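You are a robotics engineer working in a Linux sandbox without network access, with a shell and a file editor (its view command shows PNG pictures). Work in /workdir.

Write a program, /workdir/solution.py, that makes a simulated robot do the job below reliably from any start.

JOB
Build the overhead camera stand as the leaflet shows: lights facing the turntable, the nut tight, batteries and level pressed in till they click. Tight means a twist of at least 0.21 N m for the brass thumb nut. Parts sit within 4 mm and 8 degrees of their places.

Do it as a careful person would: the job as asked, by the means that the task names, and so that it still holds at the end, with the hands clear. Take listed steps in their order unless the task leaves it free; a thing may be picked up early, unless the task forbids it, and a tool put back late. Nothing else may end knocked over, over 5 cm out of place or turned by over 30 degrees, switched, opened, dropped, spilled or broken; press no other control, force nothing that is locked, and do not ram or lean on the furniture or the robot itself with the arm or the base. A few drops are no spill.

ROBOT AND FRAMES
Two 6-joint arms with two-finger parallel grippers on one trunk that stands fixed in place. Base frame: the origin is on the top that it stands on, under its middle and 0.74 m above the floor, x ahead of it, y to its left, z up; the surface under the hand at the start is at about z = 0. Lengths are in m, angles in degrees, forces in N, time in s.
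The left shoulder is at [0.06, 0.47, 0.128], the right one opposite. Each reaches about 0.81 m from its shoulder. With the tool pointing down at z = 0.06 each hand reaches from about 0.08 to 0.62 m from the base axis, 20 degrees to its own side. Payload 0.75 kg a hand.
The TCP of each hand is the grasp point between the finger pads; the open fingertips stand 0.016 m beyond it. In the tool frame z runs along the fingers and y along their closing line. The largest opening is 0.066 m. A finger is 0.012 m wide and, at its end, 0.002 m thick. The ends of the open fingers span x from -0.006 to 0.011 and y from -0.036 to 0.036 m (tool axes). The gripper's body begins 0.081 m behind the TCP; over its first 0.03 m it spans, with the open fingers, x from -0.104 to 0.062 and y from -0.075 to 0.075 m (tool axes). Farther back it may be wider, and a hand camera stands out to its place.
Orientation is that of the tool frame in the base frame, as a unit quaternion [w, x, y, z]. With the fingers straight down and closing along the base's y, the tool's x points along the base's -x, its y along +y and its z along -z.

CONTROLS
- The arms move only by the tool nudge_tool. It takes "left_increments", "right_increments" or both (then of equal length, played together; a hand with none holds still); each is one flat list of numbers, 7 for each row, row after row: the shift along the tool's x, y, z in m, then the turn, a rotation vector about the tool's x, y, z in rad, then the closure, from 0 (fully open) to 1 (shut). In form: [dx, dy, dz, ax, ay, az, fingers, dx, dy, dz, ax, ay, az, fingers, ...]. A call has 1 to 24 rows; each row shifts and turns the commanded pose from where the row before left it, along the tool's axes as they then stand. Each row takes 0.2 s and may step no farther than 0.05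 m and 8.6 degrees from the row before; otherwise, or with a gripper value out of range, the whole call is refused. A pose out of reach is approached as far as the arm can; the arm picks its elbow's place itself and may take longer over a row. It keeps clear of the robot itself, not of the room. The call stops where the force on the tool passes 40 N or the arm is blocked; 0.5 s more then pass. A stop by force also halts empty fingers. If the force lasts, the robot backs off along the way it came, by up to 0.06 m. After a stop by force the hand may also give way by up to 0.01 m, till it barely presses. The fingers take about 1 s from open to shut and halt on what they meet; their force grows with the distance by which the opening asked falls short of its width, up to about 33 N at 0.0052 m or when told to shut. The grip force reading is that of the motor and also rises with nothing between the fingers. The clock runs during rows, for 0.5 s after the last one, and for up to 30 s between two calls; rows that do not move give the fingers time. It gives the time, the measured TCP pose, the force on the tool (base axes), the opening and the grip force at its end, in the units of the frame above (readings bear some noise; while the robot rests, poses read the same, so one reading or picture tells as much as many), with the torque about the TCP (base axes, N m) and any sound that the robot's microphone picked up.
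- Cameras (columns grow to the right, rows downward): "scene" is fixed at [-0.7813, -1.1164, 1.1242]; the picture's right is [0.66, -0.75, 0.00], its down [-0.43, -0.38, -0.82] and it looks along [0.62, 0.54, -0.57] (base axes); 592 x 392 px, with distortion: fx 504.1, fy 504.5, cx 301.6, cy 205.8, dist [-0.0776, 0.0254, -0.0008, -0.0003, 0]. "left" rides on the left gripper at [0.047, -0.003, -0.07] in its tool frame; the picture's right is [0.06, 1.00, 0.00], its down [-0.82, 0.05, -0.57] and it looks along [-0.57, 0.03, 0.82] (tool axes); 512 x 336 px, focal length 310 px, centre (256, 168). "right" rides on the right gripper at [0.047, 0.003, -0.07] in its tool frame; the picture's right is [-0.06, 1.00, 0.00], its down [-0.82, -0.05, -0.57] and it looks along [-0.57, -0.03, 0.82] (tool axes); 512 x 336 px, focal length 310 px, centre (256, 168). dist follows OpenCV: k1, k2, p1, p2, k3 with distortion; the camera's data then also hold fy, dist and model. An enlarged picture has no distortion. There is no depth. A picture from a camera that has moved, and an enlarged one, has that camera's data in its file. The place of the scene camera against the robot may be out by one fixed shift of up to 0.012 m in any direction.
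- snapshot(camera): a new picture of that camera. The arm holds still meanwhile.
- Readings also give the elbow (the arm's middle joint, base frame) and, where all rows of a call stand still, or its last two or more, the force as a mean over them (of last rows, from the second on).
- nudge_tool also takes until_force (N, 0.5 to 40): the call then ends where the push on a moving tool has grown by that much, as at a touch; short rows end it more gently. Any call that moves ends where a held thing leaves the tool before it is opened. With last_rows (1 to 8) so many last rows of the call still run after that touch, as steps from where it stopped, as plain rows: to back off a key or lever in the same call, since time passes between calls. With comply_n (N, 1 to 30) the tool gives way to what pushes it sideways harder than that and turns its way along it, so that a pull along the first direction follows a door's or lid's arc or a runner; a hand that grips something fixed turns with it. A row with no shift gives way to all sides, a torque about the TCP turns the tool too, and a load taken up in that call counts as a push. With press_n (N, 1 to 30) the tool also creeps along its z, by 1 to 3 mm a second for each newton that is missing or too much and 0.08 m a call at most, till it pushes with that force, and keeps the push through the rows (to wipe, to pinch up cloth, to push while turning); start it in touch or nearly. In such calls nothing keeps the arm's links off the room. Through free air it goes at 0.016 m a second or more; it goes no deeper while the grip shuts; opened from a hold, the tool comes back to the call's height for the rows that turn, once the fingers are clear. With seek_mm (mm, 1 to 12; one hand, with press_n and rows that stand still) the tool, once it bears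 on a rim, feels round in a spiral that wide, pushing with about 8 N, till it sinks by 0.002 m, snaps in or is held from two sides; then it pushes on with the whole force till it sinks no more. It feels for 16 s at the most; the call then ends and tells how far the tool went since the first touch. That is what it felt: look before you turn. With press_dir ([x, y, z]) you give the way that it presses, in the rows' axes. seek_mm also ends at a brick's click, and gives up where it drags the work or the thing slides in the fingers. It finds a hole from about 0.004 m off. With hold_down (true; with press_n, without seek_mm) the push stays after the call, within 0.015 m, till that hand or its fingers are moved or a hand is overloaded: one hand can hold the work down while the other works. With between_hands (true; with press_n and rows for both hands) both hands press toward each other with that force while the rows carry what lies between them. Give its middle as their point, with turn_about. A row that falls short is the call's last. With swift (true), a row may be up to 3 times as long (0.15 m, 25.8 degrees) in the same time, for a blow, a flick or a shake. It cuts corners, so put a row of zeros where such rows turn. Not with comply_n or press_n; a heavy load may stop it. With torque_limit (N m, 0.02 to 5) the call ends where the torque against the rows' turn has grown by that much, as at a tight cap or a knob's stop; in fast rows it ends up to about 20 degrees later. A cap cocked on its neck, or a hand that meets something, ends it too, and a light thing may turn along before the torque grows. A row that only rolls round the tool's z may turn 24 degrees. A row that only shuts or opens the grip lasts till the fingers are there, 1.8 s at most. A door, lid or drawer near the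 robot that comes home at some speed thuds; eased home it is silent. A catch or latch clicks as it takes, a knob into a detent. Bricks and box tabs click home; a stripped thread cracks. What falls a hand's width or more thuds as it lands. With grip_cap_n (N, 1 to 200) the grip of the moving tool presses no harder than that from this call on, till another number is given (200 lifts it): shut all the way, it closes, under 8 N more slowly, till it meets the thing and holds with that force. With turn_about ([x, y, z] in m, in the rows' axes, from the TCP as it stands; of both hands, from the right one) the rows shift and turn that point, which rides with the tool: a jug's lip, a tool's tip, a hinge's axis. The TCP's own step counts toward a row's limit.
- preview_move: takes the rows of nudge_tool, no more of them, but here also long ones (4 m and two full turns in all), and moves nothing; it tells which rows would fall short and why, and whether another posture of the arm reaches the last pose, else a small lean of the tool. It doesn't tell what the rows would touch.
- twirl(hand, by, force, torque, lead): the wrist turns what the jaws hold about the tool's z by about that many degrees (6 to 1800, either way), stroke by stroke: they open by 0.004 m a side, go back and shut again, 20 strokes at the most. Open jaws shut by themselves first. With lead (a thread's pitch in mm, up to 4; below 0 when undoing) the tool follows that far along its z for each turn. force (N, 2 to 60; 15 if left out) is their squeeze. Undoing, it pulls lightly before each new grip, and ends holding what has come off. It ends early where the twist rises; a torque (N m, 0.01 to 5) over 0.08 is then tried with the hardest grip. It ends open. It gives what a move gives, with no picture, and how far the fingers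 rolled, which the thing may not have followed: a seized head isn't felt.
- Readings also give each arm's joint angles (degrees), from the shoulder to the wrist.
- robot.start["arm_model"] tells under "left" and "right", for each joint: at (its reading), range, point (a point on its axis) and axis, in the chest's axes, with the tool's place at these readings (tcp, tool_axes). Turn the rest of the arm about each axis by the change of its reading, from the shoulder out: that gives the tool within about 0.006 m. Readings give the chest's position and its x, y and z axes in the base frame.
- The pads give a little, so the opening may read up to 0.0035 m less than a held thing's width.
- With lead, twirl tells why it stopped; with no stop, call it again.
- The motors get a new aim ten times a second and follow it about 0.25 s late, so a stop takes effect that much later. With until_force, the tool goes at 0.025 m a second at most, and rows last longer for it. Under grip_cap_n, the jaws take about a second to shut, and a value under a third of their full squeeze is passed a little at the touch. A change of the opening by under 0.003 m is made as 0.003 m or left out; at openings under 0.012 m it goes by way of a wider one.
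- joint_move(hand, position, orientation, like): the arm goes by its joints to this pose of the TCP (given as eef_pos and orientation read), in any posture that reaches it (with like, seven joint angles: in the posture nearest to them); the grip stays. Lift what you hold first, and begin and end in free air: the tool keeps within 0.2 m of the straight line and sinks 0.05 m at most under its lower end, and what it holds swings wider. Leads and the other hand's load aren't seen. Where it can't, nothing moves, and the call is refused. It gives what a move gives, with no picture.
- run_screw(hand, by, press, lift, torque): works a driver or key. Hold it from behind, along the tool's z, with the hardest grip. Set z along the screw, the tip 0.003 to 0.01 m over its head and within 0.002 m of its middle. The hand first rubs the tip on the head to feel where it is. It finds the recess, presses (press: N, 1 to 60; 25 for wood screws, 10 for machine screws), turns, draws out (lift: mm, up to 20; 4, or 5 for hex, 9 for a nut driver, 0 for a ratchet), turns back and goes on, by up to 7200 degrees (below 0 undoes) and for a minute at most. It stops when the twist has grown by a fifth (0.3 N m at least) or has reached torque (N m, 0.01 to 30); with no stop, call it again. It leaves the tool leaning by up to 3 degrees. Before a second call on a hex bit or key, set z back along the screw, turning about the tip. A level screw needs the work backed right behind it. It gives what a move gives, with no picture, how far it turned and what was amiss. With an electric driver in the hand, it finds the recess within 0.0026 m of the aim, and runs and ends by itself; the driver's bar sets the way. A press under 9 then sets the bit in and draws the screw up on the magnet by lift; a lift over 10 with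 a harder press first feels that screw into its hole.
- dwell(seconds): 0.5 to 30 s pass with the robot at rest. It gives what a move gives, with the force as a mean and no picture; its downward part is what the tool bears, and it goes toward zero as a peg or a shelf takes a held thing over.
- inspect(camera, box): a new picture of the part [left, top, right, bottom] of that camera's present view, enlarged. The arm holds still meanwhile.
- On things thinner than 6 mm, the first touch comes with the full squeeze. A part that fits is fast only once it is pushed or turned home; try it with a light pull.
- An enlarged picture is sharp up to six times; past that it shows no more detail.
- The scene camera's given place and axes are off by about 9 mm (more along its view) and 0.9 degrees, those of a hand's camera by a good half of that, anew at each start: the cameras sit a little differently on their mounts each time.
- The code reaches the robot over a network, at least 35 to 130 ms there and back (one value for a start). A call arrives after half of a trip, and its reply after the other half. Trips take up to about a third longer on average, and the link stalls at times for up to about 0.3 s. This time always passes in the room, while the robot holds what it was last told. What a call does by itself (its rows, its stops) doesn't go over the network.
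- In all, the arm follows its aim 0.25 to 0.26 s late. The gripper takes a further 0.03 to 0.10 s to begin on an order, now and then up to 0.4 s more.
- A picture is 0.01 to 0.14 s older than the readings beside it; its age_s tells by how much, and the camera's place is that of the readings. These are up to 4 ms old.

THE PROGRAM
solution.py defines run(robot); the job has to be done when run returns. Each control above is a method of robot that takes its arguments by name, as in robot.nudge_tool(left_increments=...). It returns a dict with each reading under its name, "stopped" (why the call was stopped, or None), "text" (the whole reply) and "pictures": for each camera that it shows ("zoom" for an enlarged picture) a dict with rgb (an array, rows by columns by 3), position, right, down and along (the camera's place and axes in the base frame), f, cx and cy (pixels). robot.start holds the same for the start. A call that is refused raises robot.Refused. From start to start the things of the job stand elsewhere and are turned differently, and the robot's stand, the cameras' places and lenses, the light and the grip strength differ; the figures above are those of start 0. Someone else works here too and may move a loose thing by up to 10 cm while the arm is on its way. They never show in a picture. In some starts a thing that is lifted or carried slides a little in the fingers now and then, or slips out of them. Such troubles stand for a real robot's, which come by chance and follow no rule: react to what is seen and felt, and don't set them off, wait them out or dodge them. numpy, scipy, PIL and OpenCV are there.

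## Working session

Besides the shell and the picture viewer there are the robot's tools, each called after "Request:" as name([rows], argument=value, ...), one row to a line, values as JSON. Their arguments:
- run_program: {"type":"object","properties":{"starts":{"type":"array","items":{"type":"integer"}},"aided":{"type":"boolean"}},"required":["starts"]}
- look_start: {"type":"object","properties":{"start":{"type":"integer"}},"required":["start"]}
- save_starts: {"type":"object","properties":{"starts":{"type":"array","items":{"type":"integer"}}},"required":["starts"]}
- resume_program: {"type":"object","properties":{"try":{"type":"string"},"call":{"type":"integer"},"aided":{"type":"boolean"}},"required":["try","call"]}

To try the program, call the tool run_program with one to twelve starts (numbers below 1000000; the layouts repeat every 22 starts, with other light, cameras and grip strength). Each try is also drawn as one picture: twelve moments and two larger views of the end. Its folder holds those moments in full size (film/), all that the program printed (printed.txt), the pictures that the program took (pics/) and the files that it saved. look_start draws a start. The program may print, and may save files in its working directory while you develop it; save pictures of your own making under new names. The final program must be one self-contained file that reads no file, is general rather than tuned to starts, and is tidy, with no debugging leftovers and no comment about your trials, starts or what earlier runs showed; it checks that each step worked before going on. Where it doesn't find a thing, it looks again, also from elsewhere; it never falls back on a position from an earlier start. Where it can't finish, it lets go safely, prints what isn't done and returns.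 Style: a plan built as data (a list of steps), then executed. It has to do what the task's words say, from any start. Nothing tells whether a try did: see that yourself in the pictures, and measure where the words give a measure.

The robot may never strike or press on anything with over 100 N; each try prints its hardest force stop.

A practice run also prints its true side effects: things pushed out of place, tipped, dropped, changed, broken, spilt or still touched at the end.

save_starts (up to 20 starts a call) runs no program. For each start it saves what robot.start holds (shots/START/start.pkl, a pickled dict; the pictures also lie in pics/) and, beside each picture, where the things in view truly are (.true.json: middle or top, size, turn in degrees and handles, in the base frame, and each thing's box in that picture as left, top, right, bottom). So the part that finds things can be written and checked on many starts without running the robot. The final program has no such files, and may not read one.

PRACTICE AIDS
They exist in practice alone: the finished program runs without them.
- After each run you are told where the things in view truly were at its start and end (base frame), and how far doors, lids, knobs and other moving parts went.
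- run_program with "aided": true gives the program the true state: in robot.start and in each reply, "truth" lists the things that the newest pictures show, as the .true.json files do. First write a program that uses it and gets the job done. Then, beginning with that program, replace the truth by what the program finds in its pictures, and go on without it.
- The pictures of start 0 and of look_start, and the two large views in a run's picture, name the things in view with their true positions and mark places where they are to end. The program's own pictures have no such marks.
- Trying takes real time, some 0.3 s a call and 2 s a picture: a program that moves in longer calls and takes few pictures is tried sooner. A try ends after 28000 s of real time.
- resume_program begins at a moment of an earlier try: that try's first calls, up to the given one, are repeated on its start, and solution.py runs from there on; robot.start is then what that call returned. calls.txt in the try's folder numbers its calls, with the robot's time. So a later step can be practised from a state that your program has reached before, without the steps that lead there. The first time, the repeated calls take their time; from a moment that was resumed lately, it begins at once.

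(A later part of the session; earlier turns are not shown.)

```bash
cd /workdir; ls; wc -l src/*
```

```text
pics
runs
shots
solution.py
src
start0
tools
    89 src/a_geometry.py
    50 src/b_kinematics.py
   272 src/c_shapes.py
   132 src/d_parts.py
   263 src/e_vision.py
   192 src/f_arm.py
   228 src/g_cell.py
   229 src/h_find.py
     1 src/head.txt
   176 src/i_route.py
   195 src/j_survey.py
   247 src/k_skills.py
    90 src/l_nut.py
    76 src/m_mend.py
    24 src/p_plan.py
   115 src/q_run.py
  2379 total
```

```bash
cd /workdir; cat src/head.txt src/a_geometry.py src/b_kinematics.py src/c_shapes.py
```

```text
"""Builds the overhead camera stand. Lengths are in mm, angles in degrees."""
from collections import Counter, namedtuple
from copy import copy
from functools import cached_property
from itertools import islice, product

import cv2
import numpy as np
from scipy.optimize import least_squares
from scipy.sparse.csgraph import dijkstra
from scipy.spatial import cKDTree
from scipy.spatial.transform import Rotation

# ---------------------------------------------------------------- rigid motions (mm, degrees)

DEG = np.pi / 180
UP = np.array([0.0, 0.0, 1.0])


def unit(v):
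    return v / np.maximum(np.linalg.norm(v, axis=-1, keepdims=True), 1e-12)


def grid(*axes):
    """All combinations of the given values, one to a row."""
    return np.stack(np.meshgrid(*axes, indexing="ij"), -1).reshape(-1, len(axes)).astype(float)


def shift(x=0.0, y=0.0, z=0.0):
    pose = np.zeros(np.broadcast(x, y, z).shape + (4, 4)) + np.eye(4)
    pose[..., 0, 3], pose[..., 1, 3], pose[..., 2, 3] = x, y, z
    return pose


def turn(axis, degrees):
    """A turn about the axis 'x', 'y' or 'z'."""
    j, k = {"x": (1, 2), "y": (2, 0), "z": (0, 1)}[axis]
    angle = np.asarray(degrees) * DEG
    pose = np.zeros(angle.shape + (4, 4)) + np.eye(4)
    pose[..., j, j] = pose[..., k, k] = np.cos(angle)
    pose[..., k, j], pose[..., j, k] = np.sin(angle), -np.sin(angle)
    return pose


def motion(step):
    """The pose for a shift step[:3] and a rotation vector step[3:]."""
    step = np.asarray(step, float)
    pose = shift(*step.T[:3])
    pose[..., :3, :3] = Rotation.from_rotvec(step[..., 3:], degrees=True).as_matrix()
    return pose


def step_of(pose):
    """The inverse of motion()."""
    return np.concatenate([pose[..., :3, 3], Rotation.from_matrix(pose[..., :3, :3]).as_rotvec(degrees=True)], -1)


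def inverse(pose):
    back = np.zeros_like(pose) + np.eye(4)
    back[..., :3, :3] = np.swapaxes(pose[..., :3, :3], -1, -2)
    back[..., :3, 3:] = -back[..., :3, :3] @ pose[..., :3, 3:]
    return back


def carry(pose, points):
    offset = pose[..., None, :3, 3] if np.ndim(points) > 1 else pose[..., :3, 3]
    return points @ np.swapaxes(pose[..., :3, :3], -1, -2) + offset


def gap_between(a, b):
    """Distance and angle between poses."""
    cos = (np.sum(a[..., :3, :3] * b[..., :3, :3], (-2, -1)) - 1) / 2
    return np.linalg.norm((a - b)[..., :3, 3], axis=-1), np.arccos(np.clip(cos, -1, 1)) / DEG


def heading(pose):
    return np.arctan2(pose[..., 1, 0], pose[..., 0, 0]) / DEG


def lean(pose):
    return np.arccos(np.clip(pose[..., 2, 2], -1, 1)) / DEG


def adjoint(pose):
    """Maps a small step in a frame's own axes to the same step in the outer frame."""
    rot, (x, y, z) = pose[:3, :3], pose[:3, 3]
    out = np.zeros((6, 6))
    out[:3, :3] = out[3:, 3:] = rot
    out[:3, 3:] = np.array([[0, -z, y], [z, 0, -x], [-y, x, 0]]) @ rot * DEG
    return out
# ---------------------------------------------------------------- arm kinematics

UPPER_ARM, ELBOW_OFFSET, FOREARM, HAND_LENGTH = 300.0, 60.0, 300.0, 200.0
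LINKS = shift(x=[0, 0, ELBOW_OFFSET, 0, 0, 0], z=[0, 0, UPPER_ARM, FOREARM, 0, 0])
DOWN = turn("y", 180)


def pose_from_reading(reading, hand):
    w, x, y, z = reading[hand + "_orientation"]
    pose = shift(*np.array(reading[hand + "_eef_pos"]) * 1000)
    pose[:3, :3] = Rotation.from_quat([x, y, z, w]).as_matrix()
    return pose


class Kinematics:
    """Six joints: waist, shoulder, elbow, forearm roll, wrist pitch and wrist roll."""

    def __init__(self, start, hand):
        model = start["arm_model"][hand]
        self.shoulder = (np.array(start["chest position"]) + model["point"][1]) * 1000
        self.sense = np.array([model["axis"][0][2], 1, 1] * 2)[[0, 1, 2, 3, 4, 0]]
        self.limits = np.array(model["range"])[[0, 1, 3, 4, 5, 6]]

    def chain(self, joints):
        """The frames after each joint, and last the tool's."""
        pose, frames = shift(*self.shoulder), []
        for link, axis, angle in zip(LINKS, "zyyzyz", np.moveaxis(joints * self.sense, -1, 0)):
            pose = pose @ link @ turn(axis, angle)
            frames.append(pose)
        return frames + [pose @ shift(z=HAND_LENGTH)]

    def forward(self, joints):
        return self.chain(joints)[-1]

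    def solve(self, pose):
        """The joints for tool poses, with the elbow up and the wrist bent forward; stretched where out of reach."""
        x, y, z = np.moveaxis(pose[..., :3, 3] - HAND_LENGTH * pose[..., :3, 2] - self.shoulder, -1, 0)
        upper, crook = np.hypot(UPPER_ARM, ELBOW_OFFSET), np.arctan2(ELBOW_OFFSET, UPPER_ARM)
        bend = np.arccos(np.clip((x * x + y * y + z * z - upper ** 2 - FOREARM ** 2) / (2 * upper * FOREARM), -1, 1))
        rise = np.arctan2(np.hypot(x, y), z) - np.arctan2(FOREARM * np.sin(bend), upper + FOREARM * np.cos(bend))
        wrist = inverse(turn("z", np.arctan2(y, x) / DEG) @ turn("y", (rise + bend) / DEG)) @ pose
        angles = [np.arctan2(y, x), rise - crook, bend + crook, np.arctan2(wrist[..., 1, 2], wrist[..., 0, 2]),
                  np.arccos(np.clip(wrist[..., 2, 2], -1, 1)), np.arctan2(wrist[..., 2, 1], -wrist[..., 2, 0])]
        return np.stack(angles, -1) / DEG * self.sense

    def leeway(self, joints):
        """Degrees left to the nearest joint stop, stretched elbow or straight wrist."""
        low = np.maximum(self.limits[:, 0], [-150, -180, 22, -110, 14, -180])
        high = np.minimum(self.limits[:, 1], [150, 180, 180, 110, 180, 180])
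        return np.min(np.minimum(joints - low, high - joints) * [1, 1, 0.5, 1, 0.5, 1], -1)
# ---------------------------------------------------------------- solids and their edges

Edges = namedtuple("Edges", "point along face_a face_b fillet line length")


def join_edges(parts):
    lines = np.cumsum([0] + [e.line.max(initial=-1) + 1 for e in parts])
    parts = [e._replace(line=e.line + first) for e, first in zip(parts, lines)]
    return Edges(*(np.concatenate(field) for field in zip(*parts)))


def pick_edges(edges, keep):
    return Edges(*(field[keep] for field in edges))


def straight_edge(start, end, face_a, face_b, fillet, spacing):
    length = np.linalg.norm(end - start)
    count = int(np.clip(round(length / spacing + 0.013), 3, 120))
    share = (np.arange(count)[:, None] + 0.5) / count
    ones = np.ones((count, 1))
    return Edges(start + share * (end - start), ones * unit(end - start), ones * face_a, ones * face_b,
                 np.full(count, float(fillet)), np.zeros(count, int), np.full(count, length / count))


class Solid:
    """A convex prism between two outlines, or an upright cylinder, less its holes."""

    def __init__(self, low, high, radius=0.0, holes=(), fillet=0.0):
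        self.low, self.high = np.array(low, float), np.array(high, float)
        self.radius, self.holes, self.fillet = radius, holes, fillet
        if radius:
            self.normals = np.array([[0, 0, -1.0], [0, 0, 1.0]])
            self.offsets = np.array([-self.low[2], self.high[2]])
            return
        low, high = self.low, self.high
        ahead = np.roll(low, -1, 0) + np.roll(high, -1, 0) - low - high
        normals = np.vstack([np.cross(ahead, high - low), np.cross(low[1] - low[0], low[2] - low[1]),
                             np.cross(high[1] - high[0], high[2] - high[1])])
        anchors = np.vstack([low, low[:1], high[:1]])
        outward = np.sign(np.sum(normals * (anchors - (low + high).mean(0) / 2), 1))
        self.normals = unit(normals) * outward[:, None]
        self.offsets = np.sum(self.normals * anchors, 1)

    def outside(self, points):
        """Roughly how far points lie outside, holes not counted; below zero inside."""
        depth = (points @ self.normals.T - self.offsets).max(-1)
        if self.radius:
            depth = np.maximum(depth, np.linalg.norm(points[..., :2] - self.low[:2], axis=-1) - self.radius)
        return depth

    def distance(self, points):
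        depth = self.outside(points)
        for hole in self.holes:
            depth = np.maximum(depth, -hole.outside(points))
        return depth

    def span(self, starts, rays):
        """Where rays enter and leave, in ray lengths."""
        rate = rays @ self.normals.T
        rate[np.abs(rate) < 1e-9] = 1e-9
        cross = (self.offsets - starts @ self.normals.T) / rate
        enter, leave = np.where(rate < 0, cross, -9).max(1), np.where(rate > 0, cross, 9).min(1)
        if self.radius:
            off, flat = starts[:, :2] - self.low[:2], rays[:, :2]
            a, b = np.sum(flat * flat, 1) + 1e-9, np.sum(off * flat, 1)
            square = b * b - a * (np.sum(off * off, 1) - self.radius ** 2)
            root = np.sqrt(np.maximum(square, 0))
            enter = np.maximum(enter, np.where(square > 0, (-b - root) / a, 9))
            leave = np.minimum(leave, (-b + root) / a)
        return enter, leave

    def meets(self, starts, rays):
        """The share of each ray after which it meets the solid; 1 where it doesn't."""
        enter, leave = self.span(starts, rays)
        enter, leave = np.maximum(enter, 0), np.minimum(leave, 1)
        for hole in self.holes:
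            first, last = hole.span(starts, rays)
            enter = np.where(first < enter + 2e-4, np.maximum(enter, last), enter)
        return np.where(leave > enter + 2e-4, enter, 1)

    def edges(self, spacing):
        if self.radius:
            count = 8 * max(3, round(2 * np.pi * self.radius / spacing / 8))
            angle = 2 * np.pi * (np.arange(count) + 0.5) / count
            out = np.c_[np.cos(angle), np.sin(angle), np.zeros(count)]
            return [Edges(end + self.radius * out, np.cross([0, 0, 1], out), out, np.tile(cap, (count, 1)),
                          np.full(count, float(self.fillet)), np.arange(count) * 8 // count,
                          np.full(count, 2 * np.pi * self.radius / count))
                    for end, cap in zip((self.low, self.high), self.normals)]
        found, sides = [], len(self.low)
        for i in range(sides):
            j = (i + 1) % sides
            for start, end, other in ((self.low[i], self.low[j], sides), (self.high[i], self.high[j], sides + 1),
                                      (self.low[j], self.high[j], j)):
                found.append(straight_edge(start, end, self.normals[i], self.normals[other], self.fillet, spacing))
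        return found

    def hole_edges(self, spacing):
        """The rims and inner corners of the holes."""
        found = []
        for hole in self.holes:
            low, high = hole.low.copy(), hole.high.copy()
            low[..., 2] = np.maximum(low[..., 2], self.low[..., 2].min())
            high[..., 2] = np.minimum(high[..., 2], self.high[..., 2].max())
            found += Solid(low, high, hole.radius).edges(spacing)
        return found

    def flanks(self, eye, spacing):
        """A cylinder's two outline edges as seen from eye."""
        off = np.r_[eye[:2] - self.low[:2], 0]
        away = np.linalg.norm(off)
        if away < 1.05 * self.radius:
            return []
        cos = self.radius / away
        outs = [cos * off / away + side * np.sqrt(1 - cos ** 2) * np.cross([0, 0, 1], off / away) for side in (-1, 1)]
        return [straight_edge(self.low + self.radius * out, self.high + self.radius * out, out, out, 0, spacing)
                for out in outs]


def prism(outline, z, at=(0, 0), yaw=0, **more):
    place = shift(*at) @ turn("z", yaw)
    return Solid(*(carry(place, np.c_[outline, np.full(len(outline), level)]) for level in z), **more)


def box(wide, deep, z, **more):
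    return prism(np.array([[-1, -1], [1, -1], [1, 1], [-1, 1]]) * [wide / 2, deep / 2], z, **more)


def taper(low, high, **more):
    """A solid between two level rectangles, each given as (x from, x to, y from, y to, z)."""
    return Solid(*([[x0, y0, z], [x1, y0, z], [x1, y1, z], [x0, y1, z]] for x0, x1, y0, y1, z in (low, high)), **more)


def cylinder(diameter, z, at=(0, 0), **more):
    return Solid([*at, z[0]], [*at, z[1]], diameter / 2, **more)


def pocket(block, wide, deep, z, lead_in=0.0, **place):
    """Solids for block(z, holes) with an open-topped pocket whose mouth is chamfered by lead_in."""
    low, floor, top = z
    hole = box(wide, deep, (floor, top + 9), **place)
    if not lead_in:
        return [block((low, top), [hole])]
    throat = box(wide, deep, (top - lead_in, top), **place)
    mouth = box(wide + 2 * lead_in, deep + 2 * lead_in, (top - lead_in, top), **place)
    return [block((low, top - lead_in), [hole]), block((top - lead_in, top), [Solid(throat.low, mouth.high)])]


def socket(wide, deep, wall, z, lead_in=0.0, **place):
    """A pocket with walls round it, from z[0] up to z[-1]."""
    def block(span, holes):
        return box(wide + 2 * wall, deep + 2 * wall, span, holes=holes, **place)
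    return pocket(block, wide, deep, (z[0], z[-2], z[-1]), lead_in, **place)


def mark(solid):
    """The outline of a solid's top, as a line drawn on a flat face."""
    edges = join_edges(solid.edges(1.0)[1::3])
    return edges._replace(face_a=edges.face_b)


class Shape:
    """A union of solids, with the points of its true edges."""

    def __init__(self, *solids, spacing=1.0, marks=()):
        self.solids, self.spacing = solids, spacing
        self.candidates = join_edges([e for s in solids for e in s.edges(spacing) + s.hole_edges(spacing)])
        self.edges = self.true_edges(self.candidates)
        if marks:
            self.edges = join_edges([self.edges, *marks])
        self.low, self.high = self.candidates.point.min(0), self.candidates.point.max(0)
        self.middle, self.reach = (self.low + self.high) / 2, np.linalg.norm(self.high - self.low) / 2
        self.corners = grid(*zip(self.low, self.high))

    def box_distance(self, points):
        x, y, z = np.moveaxis(np.maximum(self.low - points, points - self.high), -1, 0)
        most = np.maximum(np.maximum(x, y), z)
        return np.where(most < 0, most, np.sqrt(np.maximum(x, 0) ** 2 + np.maximum(y, 0) ** 2 + np.maximum(z, 0) ** 2))

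    def distance(self, points):
        return np.min([s.distance(points) for s in self.solids], 0)

    def true_edges(self, edges):
        """Keeps the points where the union has a corner, and gives them that corner's outward faces."""
        angle = np.arange(24) * 15 * DEG
        first, second = edges.face_a, np.cross(edges.along, edges.face_a)

        def around(by):
            return first * np.cos(by)[..., None] + second * np.sin(by)[..., None]

        filled = np.array([self.distance(edges.point + 0.15 * around(a + 7.5 * DEG)) < 0 for a in angle]).T
        begins, ends = filled & ~np.roll(filled, 1, 1), ~filled & np.roll(filled, 1, 1)
        edges = edges._replace(face_a=around(angle[begins.argmax(1)] - 90 * DEG),
                               face_b=around(angle[ends.argmax(1)] + 90 * DEG),
                               fillet=np.where(filled.sum(1) < 8, edges.fillet, 0))
        keep = (begins.sum(1) == 1) & (np.abs(filled.sum(1) - 12) > 1)
        keep[cKDTree(edges.point).query_pairs(0.02, output_type="ndarray")[:, 1]] = False
        return pick_edges(edges, keep)

    def facing(self, eye):
        """The edges that face eye, moved to where their rounding makes them appear, and which are outlines."""
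        edges = join_edges([self.edges] + [e for s in self.solids if s.radius for e in s.flanks(eye, self.spacing)])
        ray = unit(eye - edges.point)
        sees_a, sees_b = np.sum(ray * edges.face_a, 1) > -1e-6, np.sum(ray * edges.face_b, 1) > -1e-6
        outline = (sees_a != sees_b) | (np.sum(edges.face_a * edges.face_b, 1) > 0.999)
        out = edges.face_a + edges.face_b
        across = unit(np.cross(ray, edges.along))
        across *= np.sign(np.sum(across * out, 1))[:, None]
        surface = np.where(outline[:, None], across, unit(out))
        shown = edges.point + edges.fillet[:, None] * (surface - out)
        return edges, shown, outline, sees_a | sees_b

    def meets(self, starts, rays):
        met = np.ones(len(starts))
        share = np.clip(np.sum((self.middle - starts) * rays, 1) / np.sum(rays * rays, 1), 0, 1)
        near = np.linalg.norm(starts + share[:, None] * rays - self.middle, axis=1) < self.reach
        if near.any():
            met[near] = np.min([s.meets(starts[near], rays[near]) for s in self.solids], 0)
        return met

    def blocks(self, starts, rays):
        return self.meets(starts, rays) < 1

    @cached_property
    def patches(self):
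        """Points spread over the surface, and for each the area that it stands for, as an outward vector."""
        size, points, areas = self.high - self.low, [], []
        counts = np.ceil(size / np.sqrt(size @ np.roll(size, 1) / 70))
        for axis in np.vstack([np.eye(3), -np.eye(3)]):
            cells = np.where(axis, 1, counts)
            starts = self.low + size * ((grid(*map(np.arange, cells)) + 0.5) / cells + axis)
            met = self.meets(starts, np.tile(-2 * axis * size, (len(starts), 1)))
            points += list((starts - 2 * met[:, None] * axis * size)[met < 1])
            areas += [axis * np.prod(np.where(axis, 1, size / cells))] * np.sum(met < 1)
        return np.array(points), np.array(areas)


class Cloud:
    """Points that stand for a moving body; it reaches pad beyond them."""

    def __init__(self, points, pad):
        self.points, self.pad = points, pad
        self.middle = (points.min(0) + points.max(0)) / 2
        self.reach = np.linalg.norm(points - self.middle, axis=1).max() + pad


def skin(solid, spacing, pad):
    """A cloud over the faces of a four-sided solid."""
    corners = np.array([solid.low, solid.high])[:, [0, 1, 3, 2]].reshape(2, 2, 2, 3)
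    lengths = [np.linalg.norm(np.diff(corners, axis=k), axis=-1).max() for k in range(3)]
    share = grid(*(np.linspace(0, 1, int(length / spacing) + 2) for length in lengths))
    share = share[np.any(share % 1 == 0, 1)]
    return Cloud(np.einsum("in,jn,kn,ijkc->nc", *([1 - s, s] for s in share.T), corners), pad)


def room_between(movers, obstacles, room):
    """Lowers room to the clearances between (cloud, poses) and (shape, pose or poses); below zero they collide."""
    middles = np.stack([carry(poses, cloud.middle) for cloud, poses in movers], 1)
    reaches = np.array([cloud.reach for cloud, _ in movers])
    for shape, pose in obstacles:
        back = inverse(pose)
        beyond = shape.box_distance(carry(back, middles)) - reaches
        for k in np.flatnonzero(np.any(beyond < room[:, None], 0)):
            (cloud, poses), near = movers[k], (beyond[:, k] < room) & (room > -5)
            if near.any():
                points = carry((back[near] if back.ndim > 2 else back) @ poses[near], cloud.points)
                gaps = shape.box_distance(points)
                close = gaps < room[near, None] + cloud.pad
                if close.any():
                    gaps[close] = np.maximum(gaps[close], shape.distance(points[close]))
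                    room[near] = np.minimum(room[near], gaps.min(1) - cloud.pad)
    return room
```

```bash
cd /workdir; cat src/d_parts.py
```

```text
# ---------------------------------------------------------------- the robot's links

PAD, TIP = np.array([[3.6, 0.0, 11.0], [3.6, 0.0, 15.6]])
WIDEST = 66.0
FINGER_CUTS = [(-20, 20, 6, 24, -81), (-29, 29, 6, 24, -54), (-17.8, 17.9, 4.4, 21.2, -30),
               (-7.6, 12.1, 1.6, 9.3, -2), (-1.2, 8.5, -0.1, 1.9, 15.6)]


def finger(side):
    cuts = [(x0, x1, side * y0, side * y1, z) for x0, x1, y0, y1, z in FINGER_CUTS]
    return Shape(*map(taper, cuts, cuts[1:]))


FINGERS = {side: finger(side) for side in (-1, 1)}
HAND = Shape(box(44, 150, (-105, -78)), box(56, 56, (-165, -105)), box(84, 48, (-140, -86), at=(-66, 0)),
             box(42, 30, (-105, -68), at=(42, 0)), box(60, 80, (-225, -165)), spacing=8)
LOWER_ARM = Shape(box(40, 40, (40, 170)), box(60, 80, (170, 325)), box(70, 90, (-40, 40)), spacing=8)
TOP_ARM = Shape(box(30, 30, (70, 270)), box(50, 80, (-40, 70)), box(100, 90, (270, 330), at=(35, 0)), spacing=8)
FOOT = Shape(cylinder(120, (0, 75)), cylinder(205, (0, 14)), box(110, 110, (0, 70), at=(-140, 0)), spacing=8)
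MAST = Shape(cylinder(105, (0, 105)), taper((-20, 30, -22, 22, 90), (-180, -130, -22, 22, 560)),
             box(130, 130, (540, 760), at=(-120, 0)), spacing=8)
FINGER_CLOUDS = {side: list(map(skin, shape.solids, (14, 11, 7, 4), (5, 3, 1, 0))) for side, shape in FINGERS.items()}
HAND_CLOUDS = [skin(solid, 16, 7) for solid in HAND.solids]
LOWER_ARM_CLOUDS = [skin(solid, 24, 12) for solid in LOWER_ARM.solids]
TOP_ARM_CLOUDS = [skin(solid, 24, 12) for solid in TOP_ARM.solids[::2]]

# ---------------------------------------------------------------- the parts, each upright as it is built in

# A paint is a mean and a spread of brightness, warmth and greenness, as logarithms relative to the table's colour.
BEIGE = (-0.02, 0.0, 0.004), (0.24, 0.02, 0.012)
SLATE = (-0.38, -0.22, -0.033), (0.22, 0.022, 0.012)
BLACK = (-1.25, -0.15, -0.033), (0.3, 0.055, 0.02)
WHITE = (-0.05, -0.095, -0.017), (0.35, 0.025, 0.012)
STEEL = (-0.35, -0.1, -0.012), (0.4, 0.08, 0.018)
WOOD = (-0.48, 0.38, 0.02), (0.22, 0.08, 0.022)
SKY = (-0.45, -0.48, 0.0), (0.33, 0.08, 0.02)
ORANGE = (-0.65, 0.86, -0.06), (0.35, 0.18, 0.04)
TEAL = (-0.5, -0.68, 0.24), (0.3, 0.14, 0.055)
BLUE = (-0.65, -0.8, -0.06), (0.3, 0.15, 0.025)
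BRASS = (-0.4, 0.82, 0.27), (0.5, 0.24, 0.06)
SCREEN = (-0.6, -0.39, -0.03), (0.25, 0.055, 0.015)
BRASS_GLARE = (0.35, 0.35, 0.2), (0.2, 0.18, 0.06)
LIME = (-0.2, 0.46, 0.45), (0.28, 0.15, 0.11)
LIME_GLARE = (0.2, 0.06, 0.15), (0.15, 0.1, 0.06)

ACROSS = {"x": turn("z", 90), "y": np.eye(4), "z": turn("x", 90)}


def grips(across, width, pads, cost=0.0, tilts=range(-180, 180, 15), short=0.0):
    """(tool pose, width, cost) for jaws that close along an axis at each of the pad points, or short of them."""
    return [(shift(*pad) @ ACROSS[across] @ DOWN @ turn("y", tilt) @ turn("z", flip) @ shift(*-PAD - short * UP),
             width, cost + 0.4 * rank) for rank, pad in enumerate(pads) for tilt in tilts for flip in (0, 180)]


class Kind:
    """A kind of thing. It looks the same after each of its twins; it may be set down in each of its rests."""

    def __init__(self, name, paints, shape, folds=1, holds=(), rests=(np.eye(4),), either_end=False):
        self.name, self.paints, self.shape, self.tumbles = name, paints, shape, bool(holds)
        self.twins = turn("z", np.arange(folds) * 360 / folds)
        if either_end:
            self.twins = np.concatenate([self.twins, self.twins @ shift(z=shape.high[2]) @ turn("y", 180)])
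        self.rests = [self.resting(rest) for rest in rests]
        points = shape.edges.point
        self.cloud = Cloud(points[np.unique(np.round(points / 8), axis=0, return_index=True)[1]], 3)
        self.grips, self.widths, self.grip_costs = map(np.array, zip(*holds)) if holds else [None] * 3

    def resting(self, rotation):
        """The pose in which it stands on the table's origin, so turned."""
        x, y, _ = carry(rotation, self.shape.middle)
        return shift(-x, -y, -carry(rotation, self.shape.edges.point)[:, 2].min()) @ rotation


def sheet_of(name, paint, wide, high):
    pads = [(x * (wide / 2 - 9), 0, high - drop) for drop, across in ((8, (0, 1, -1)), (30, (1, -1))) for x in across]
    by_edges = [grip for slant in range(-30, 31, 15) for grip in grips(
        "x", wide, [(0, 0, share * high) for share in (0.5, 0.65, 0.35)], 3, [90 + slant], 4 + 0.09 * abs(slant))]
    return Kind(name, [paint], Shape(box(wide, 4, (0, high), fillet=0.4)), 2,
                grips("y", 4, pads, tilts=range(-120, 121, 15)) + by_edges, rests=(), either_end=True)


LYING = turn("x", 90)
PIN, PLATE_TOP = (0, -27.5), 11
BASE = Kind("stand base", [SLATE, BLACK], Shape(
    box(299.4, 204.4, (3, 11), fillet=0.3), cylinder(10, (11, 17), at=PIN),
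    *socket(20.65, 20.65, 2.95, (11, 61), 1.5, at=(0, 77.5)),
    *(solid for side in (-1, 1) for solid in socket(12.75, 12.75, 2.85, (11, 36), 1.5, at=(side * 125, -27.5))
      + socket(61.9, 5.1, 2.95, (11, 25), 1.5, at=(side * 72, 52.5), yaw=-side * 35)),
    spacing=1.5, marks=[mark(cylinder(6, (17, 19), at=PIN))]), rests=())
TURNTABLE = Kind("turntable", [WHITE], Shape(
    cylinder(110, (10, 28), holes=[cylinder(103.6, (13, 40))], fillet=0.3), cylinder(30, (0, 10)), spacing=1.5),
    24, grips("y", 3.2, [(0, 53.4, 20)], tilts=range(-30, 31, 15)) + grips("y", 30, [(0, 0, 2.5)], 1, (150, 165, 180)))
WHITE_CARD = sheet_of("white bounce card", WHITE, 60, 85)
BLACK_CARD = sheet_of("black bounce card", BLACK, 60, 85)
DIFFUSER = sheet_of("daylight diffuser", SKY, 48, 64)
POST = Kind("light post", [STEEL], Shape(box(12, 12, (0, 80), fillet=0.7)), 4,
            grips("y", 12, [(0, 0, z) for z in (62, 42, 22)], short=2.5), rests=[LYING], either_end=True)
LIGHT = Kind("panel light", [ORANGE], Shape(
    box(56, 26, (0, 50), fillet=0.6), *socket(31.3, 15.05, 2.9, (0, 12, 36), 1.5, at=(0, -23.5)),
    box(56.4, 8.4, (0, 5.2), at=(0, 17.2)),
    *(solid for side in (-1, 1) for solid in (box(2.4, 3.8, (5.2, 40), at=(side * 27, 16.9)),
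                                              box(7.9, 2.6, (5.2, 40), at=(side * 24.25, 20.1))))),
    1, grips("x", 56, [(0, -1, 28)]) + grips("z", 50, [(0, 0, 25)], 1))
BATTERY = Kind("light battery", [TEAL], Shape(box(30, 14, (0, 56), fillet=1)), 2,
               grips("x", 30, [(0, 0, 43)], short=2.5) + grips("y", 14, [(0, 0, 43)], 2),
               rests=[np.eye(4), LYING], either_end=True)
COLUMN = Kind("camera column", [STEEL], Shape(
    box(20, 20, (0, 161.5), fillet=0.8), box(14.2, 14.2, (161.5, 172.6), fillet=0.5),
    cylinder(7.8, (172.6, 187), fillet=0.8)), 4, grips("y", 20, [(0, 0, z) for z in (142, 110, 80)]), rests=[LYING])
BRACKET = Kind("camera arm", [BLUE], Shape(
    box(30, 96, (0, 12), at=(0, 32), holes=[box(14.75, 14.75, (-1, 30))]),
    cylinder(25, (12, 17), at=(0, 50), holes=[cylinder(18.95, (0, 30), at=(0, 50))]),
    *(box(64, 50, z, at=(0, 105), holes=[cylinder(bore, (-1, 30), at=(0, 105))])
      for z, bore in (((0, 10.5), 31.6), ((10.5, 12), 35.2))),
    *socket(57.6, 39.5, 2.85, (12, 18), 1.5, at=(0, 105))), 1, grips("x", 30, [(0, 64, 6), (0, 32, 6)], short=2))
NUT_FLATS = 27
NUT = Kind("brass thumb nut", [BRASS, BRASS_GLARE], Shape(
    prism(14 * turn("z", np.arange(15, 360, 30))[:, :2, 0], (4, 16), holes=[cylinder(8.5, (-1, 20))]),
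    cylinder(16, (0, 4)), spacing=0.7), 12, grips("y", NUT_FLATS, [(0, 0, 10.5)]), rests=[np.eye(4), LYING])
CAMERA = Kind("small camera", [BLACK, SCREEN], Shape(
    box(56, 38, (22, 50), fillet=2), cylinder(28.7, (0, 22)),
    marks=[mark(cylinder(12.6, (49, 50))), mark(box(44.9, 29.3, (49, 50)))]), 2,
    grips("y", 38, [(0, 0, 38)]) + grips("x", 56, [(0, 0, 38)], 0.6), rests=[np.eye(4), LYING, turn("y", 90)])
LEVEL = Kind("bubble level", [LIME, LIME_GLARE], Shape(
    cylinder(18, (0, 16), fillet=1), spacing=0.7, marks=[mark(cylinder(ring, (15, 16))) for ring in (8.15, 4.04)]),
    12, grips("y", 18, [(0, 0, 11.5)]), rests=[np.eye(4), LYING])
BLOCK = Kind("post block", [WOOD], Shape(box(160, 60, (0, 30), holes=[
    box(hole, hole, (6, 40), at=(x, 0)) for x, hole in ((-55, 16.8), (0, 24.9), (55, 16.8))]), spacing=1.5), 2)
RACK = Kind("card rack", [WOOD], Shape(box(80, 170, (0, 26), holes=[
    box(wide, 8, (6, 40), at=(0, y)) for y, wide in ((-66, 52.5), (-22, 52.5), (22, 63.8), (66, 63.8))]), spacing=1.5))
LEAFLET = Kind("leaflet", [WHITE], Shape(taper((-210, 210, 0, 3, 0), (-210, 210, 135, 138, 265)),
                                         box(420, 180, (0, 2), at=(0, 93)), spacing=4))
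```

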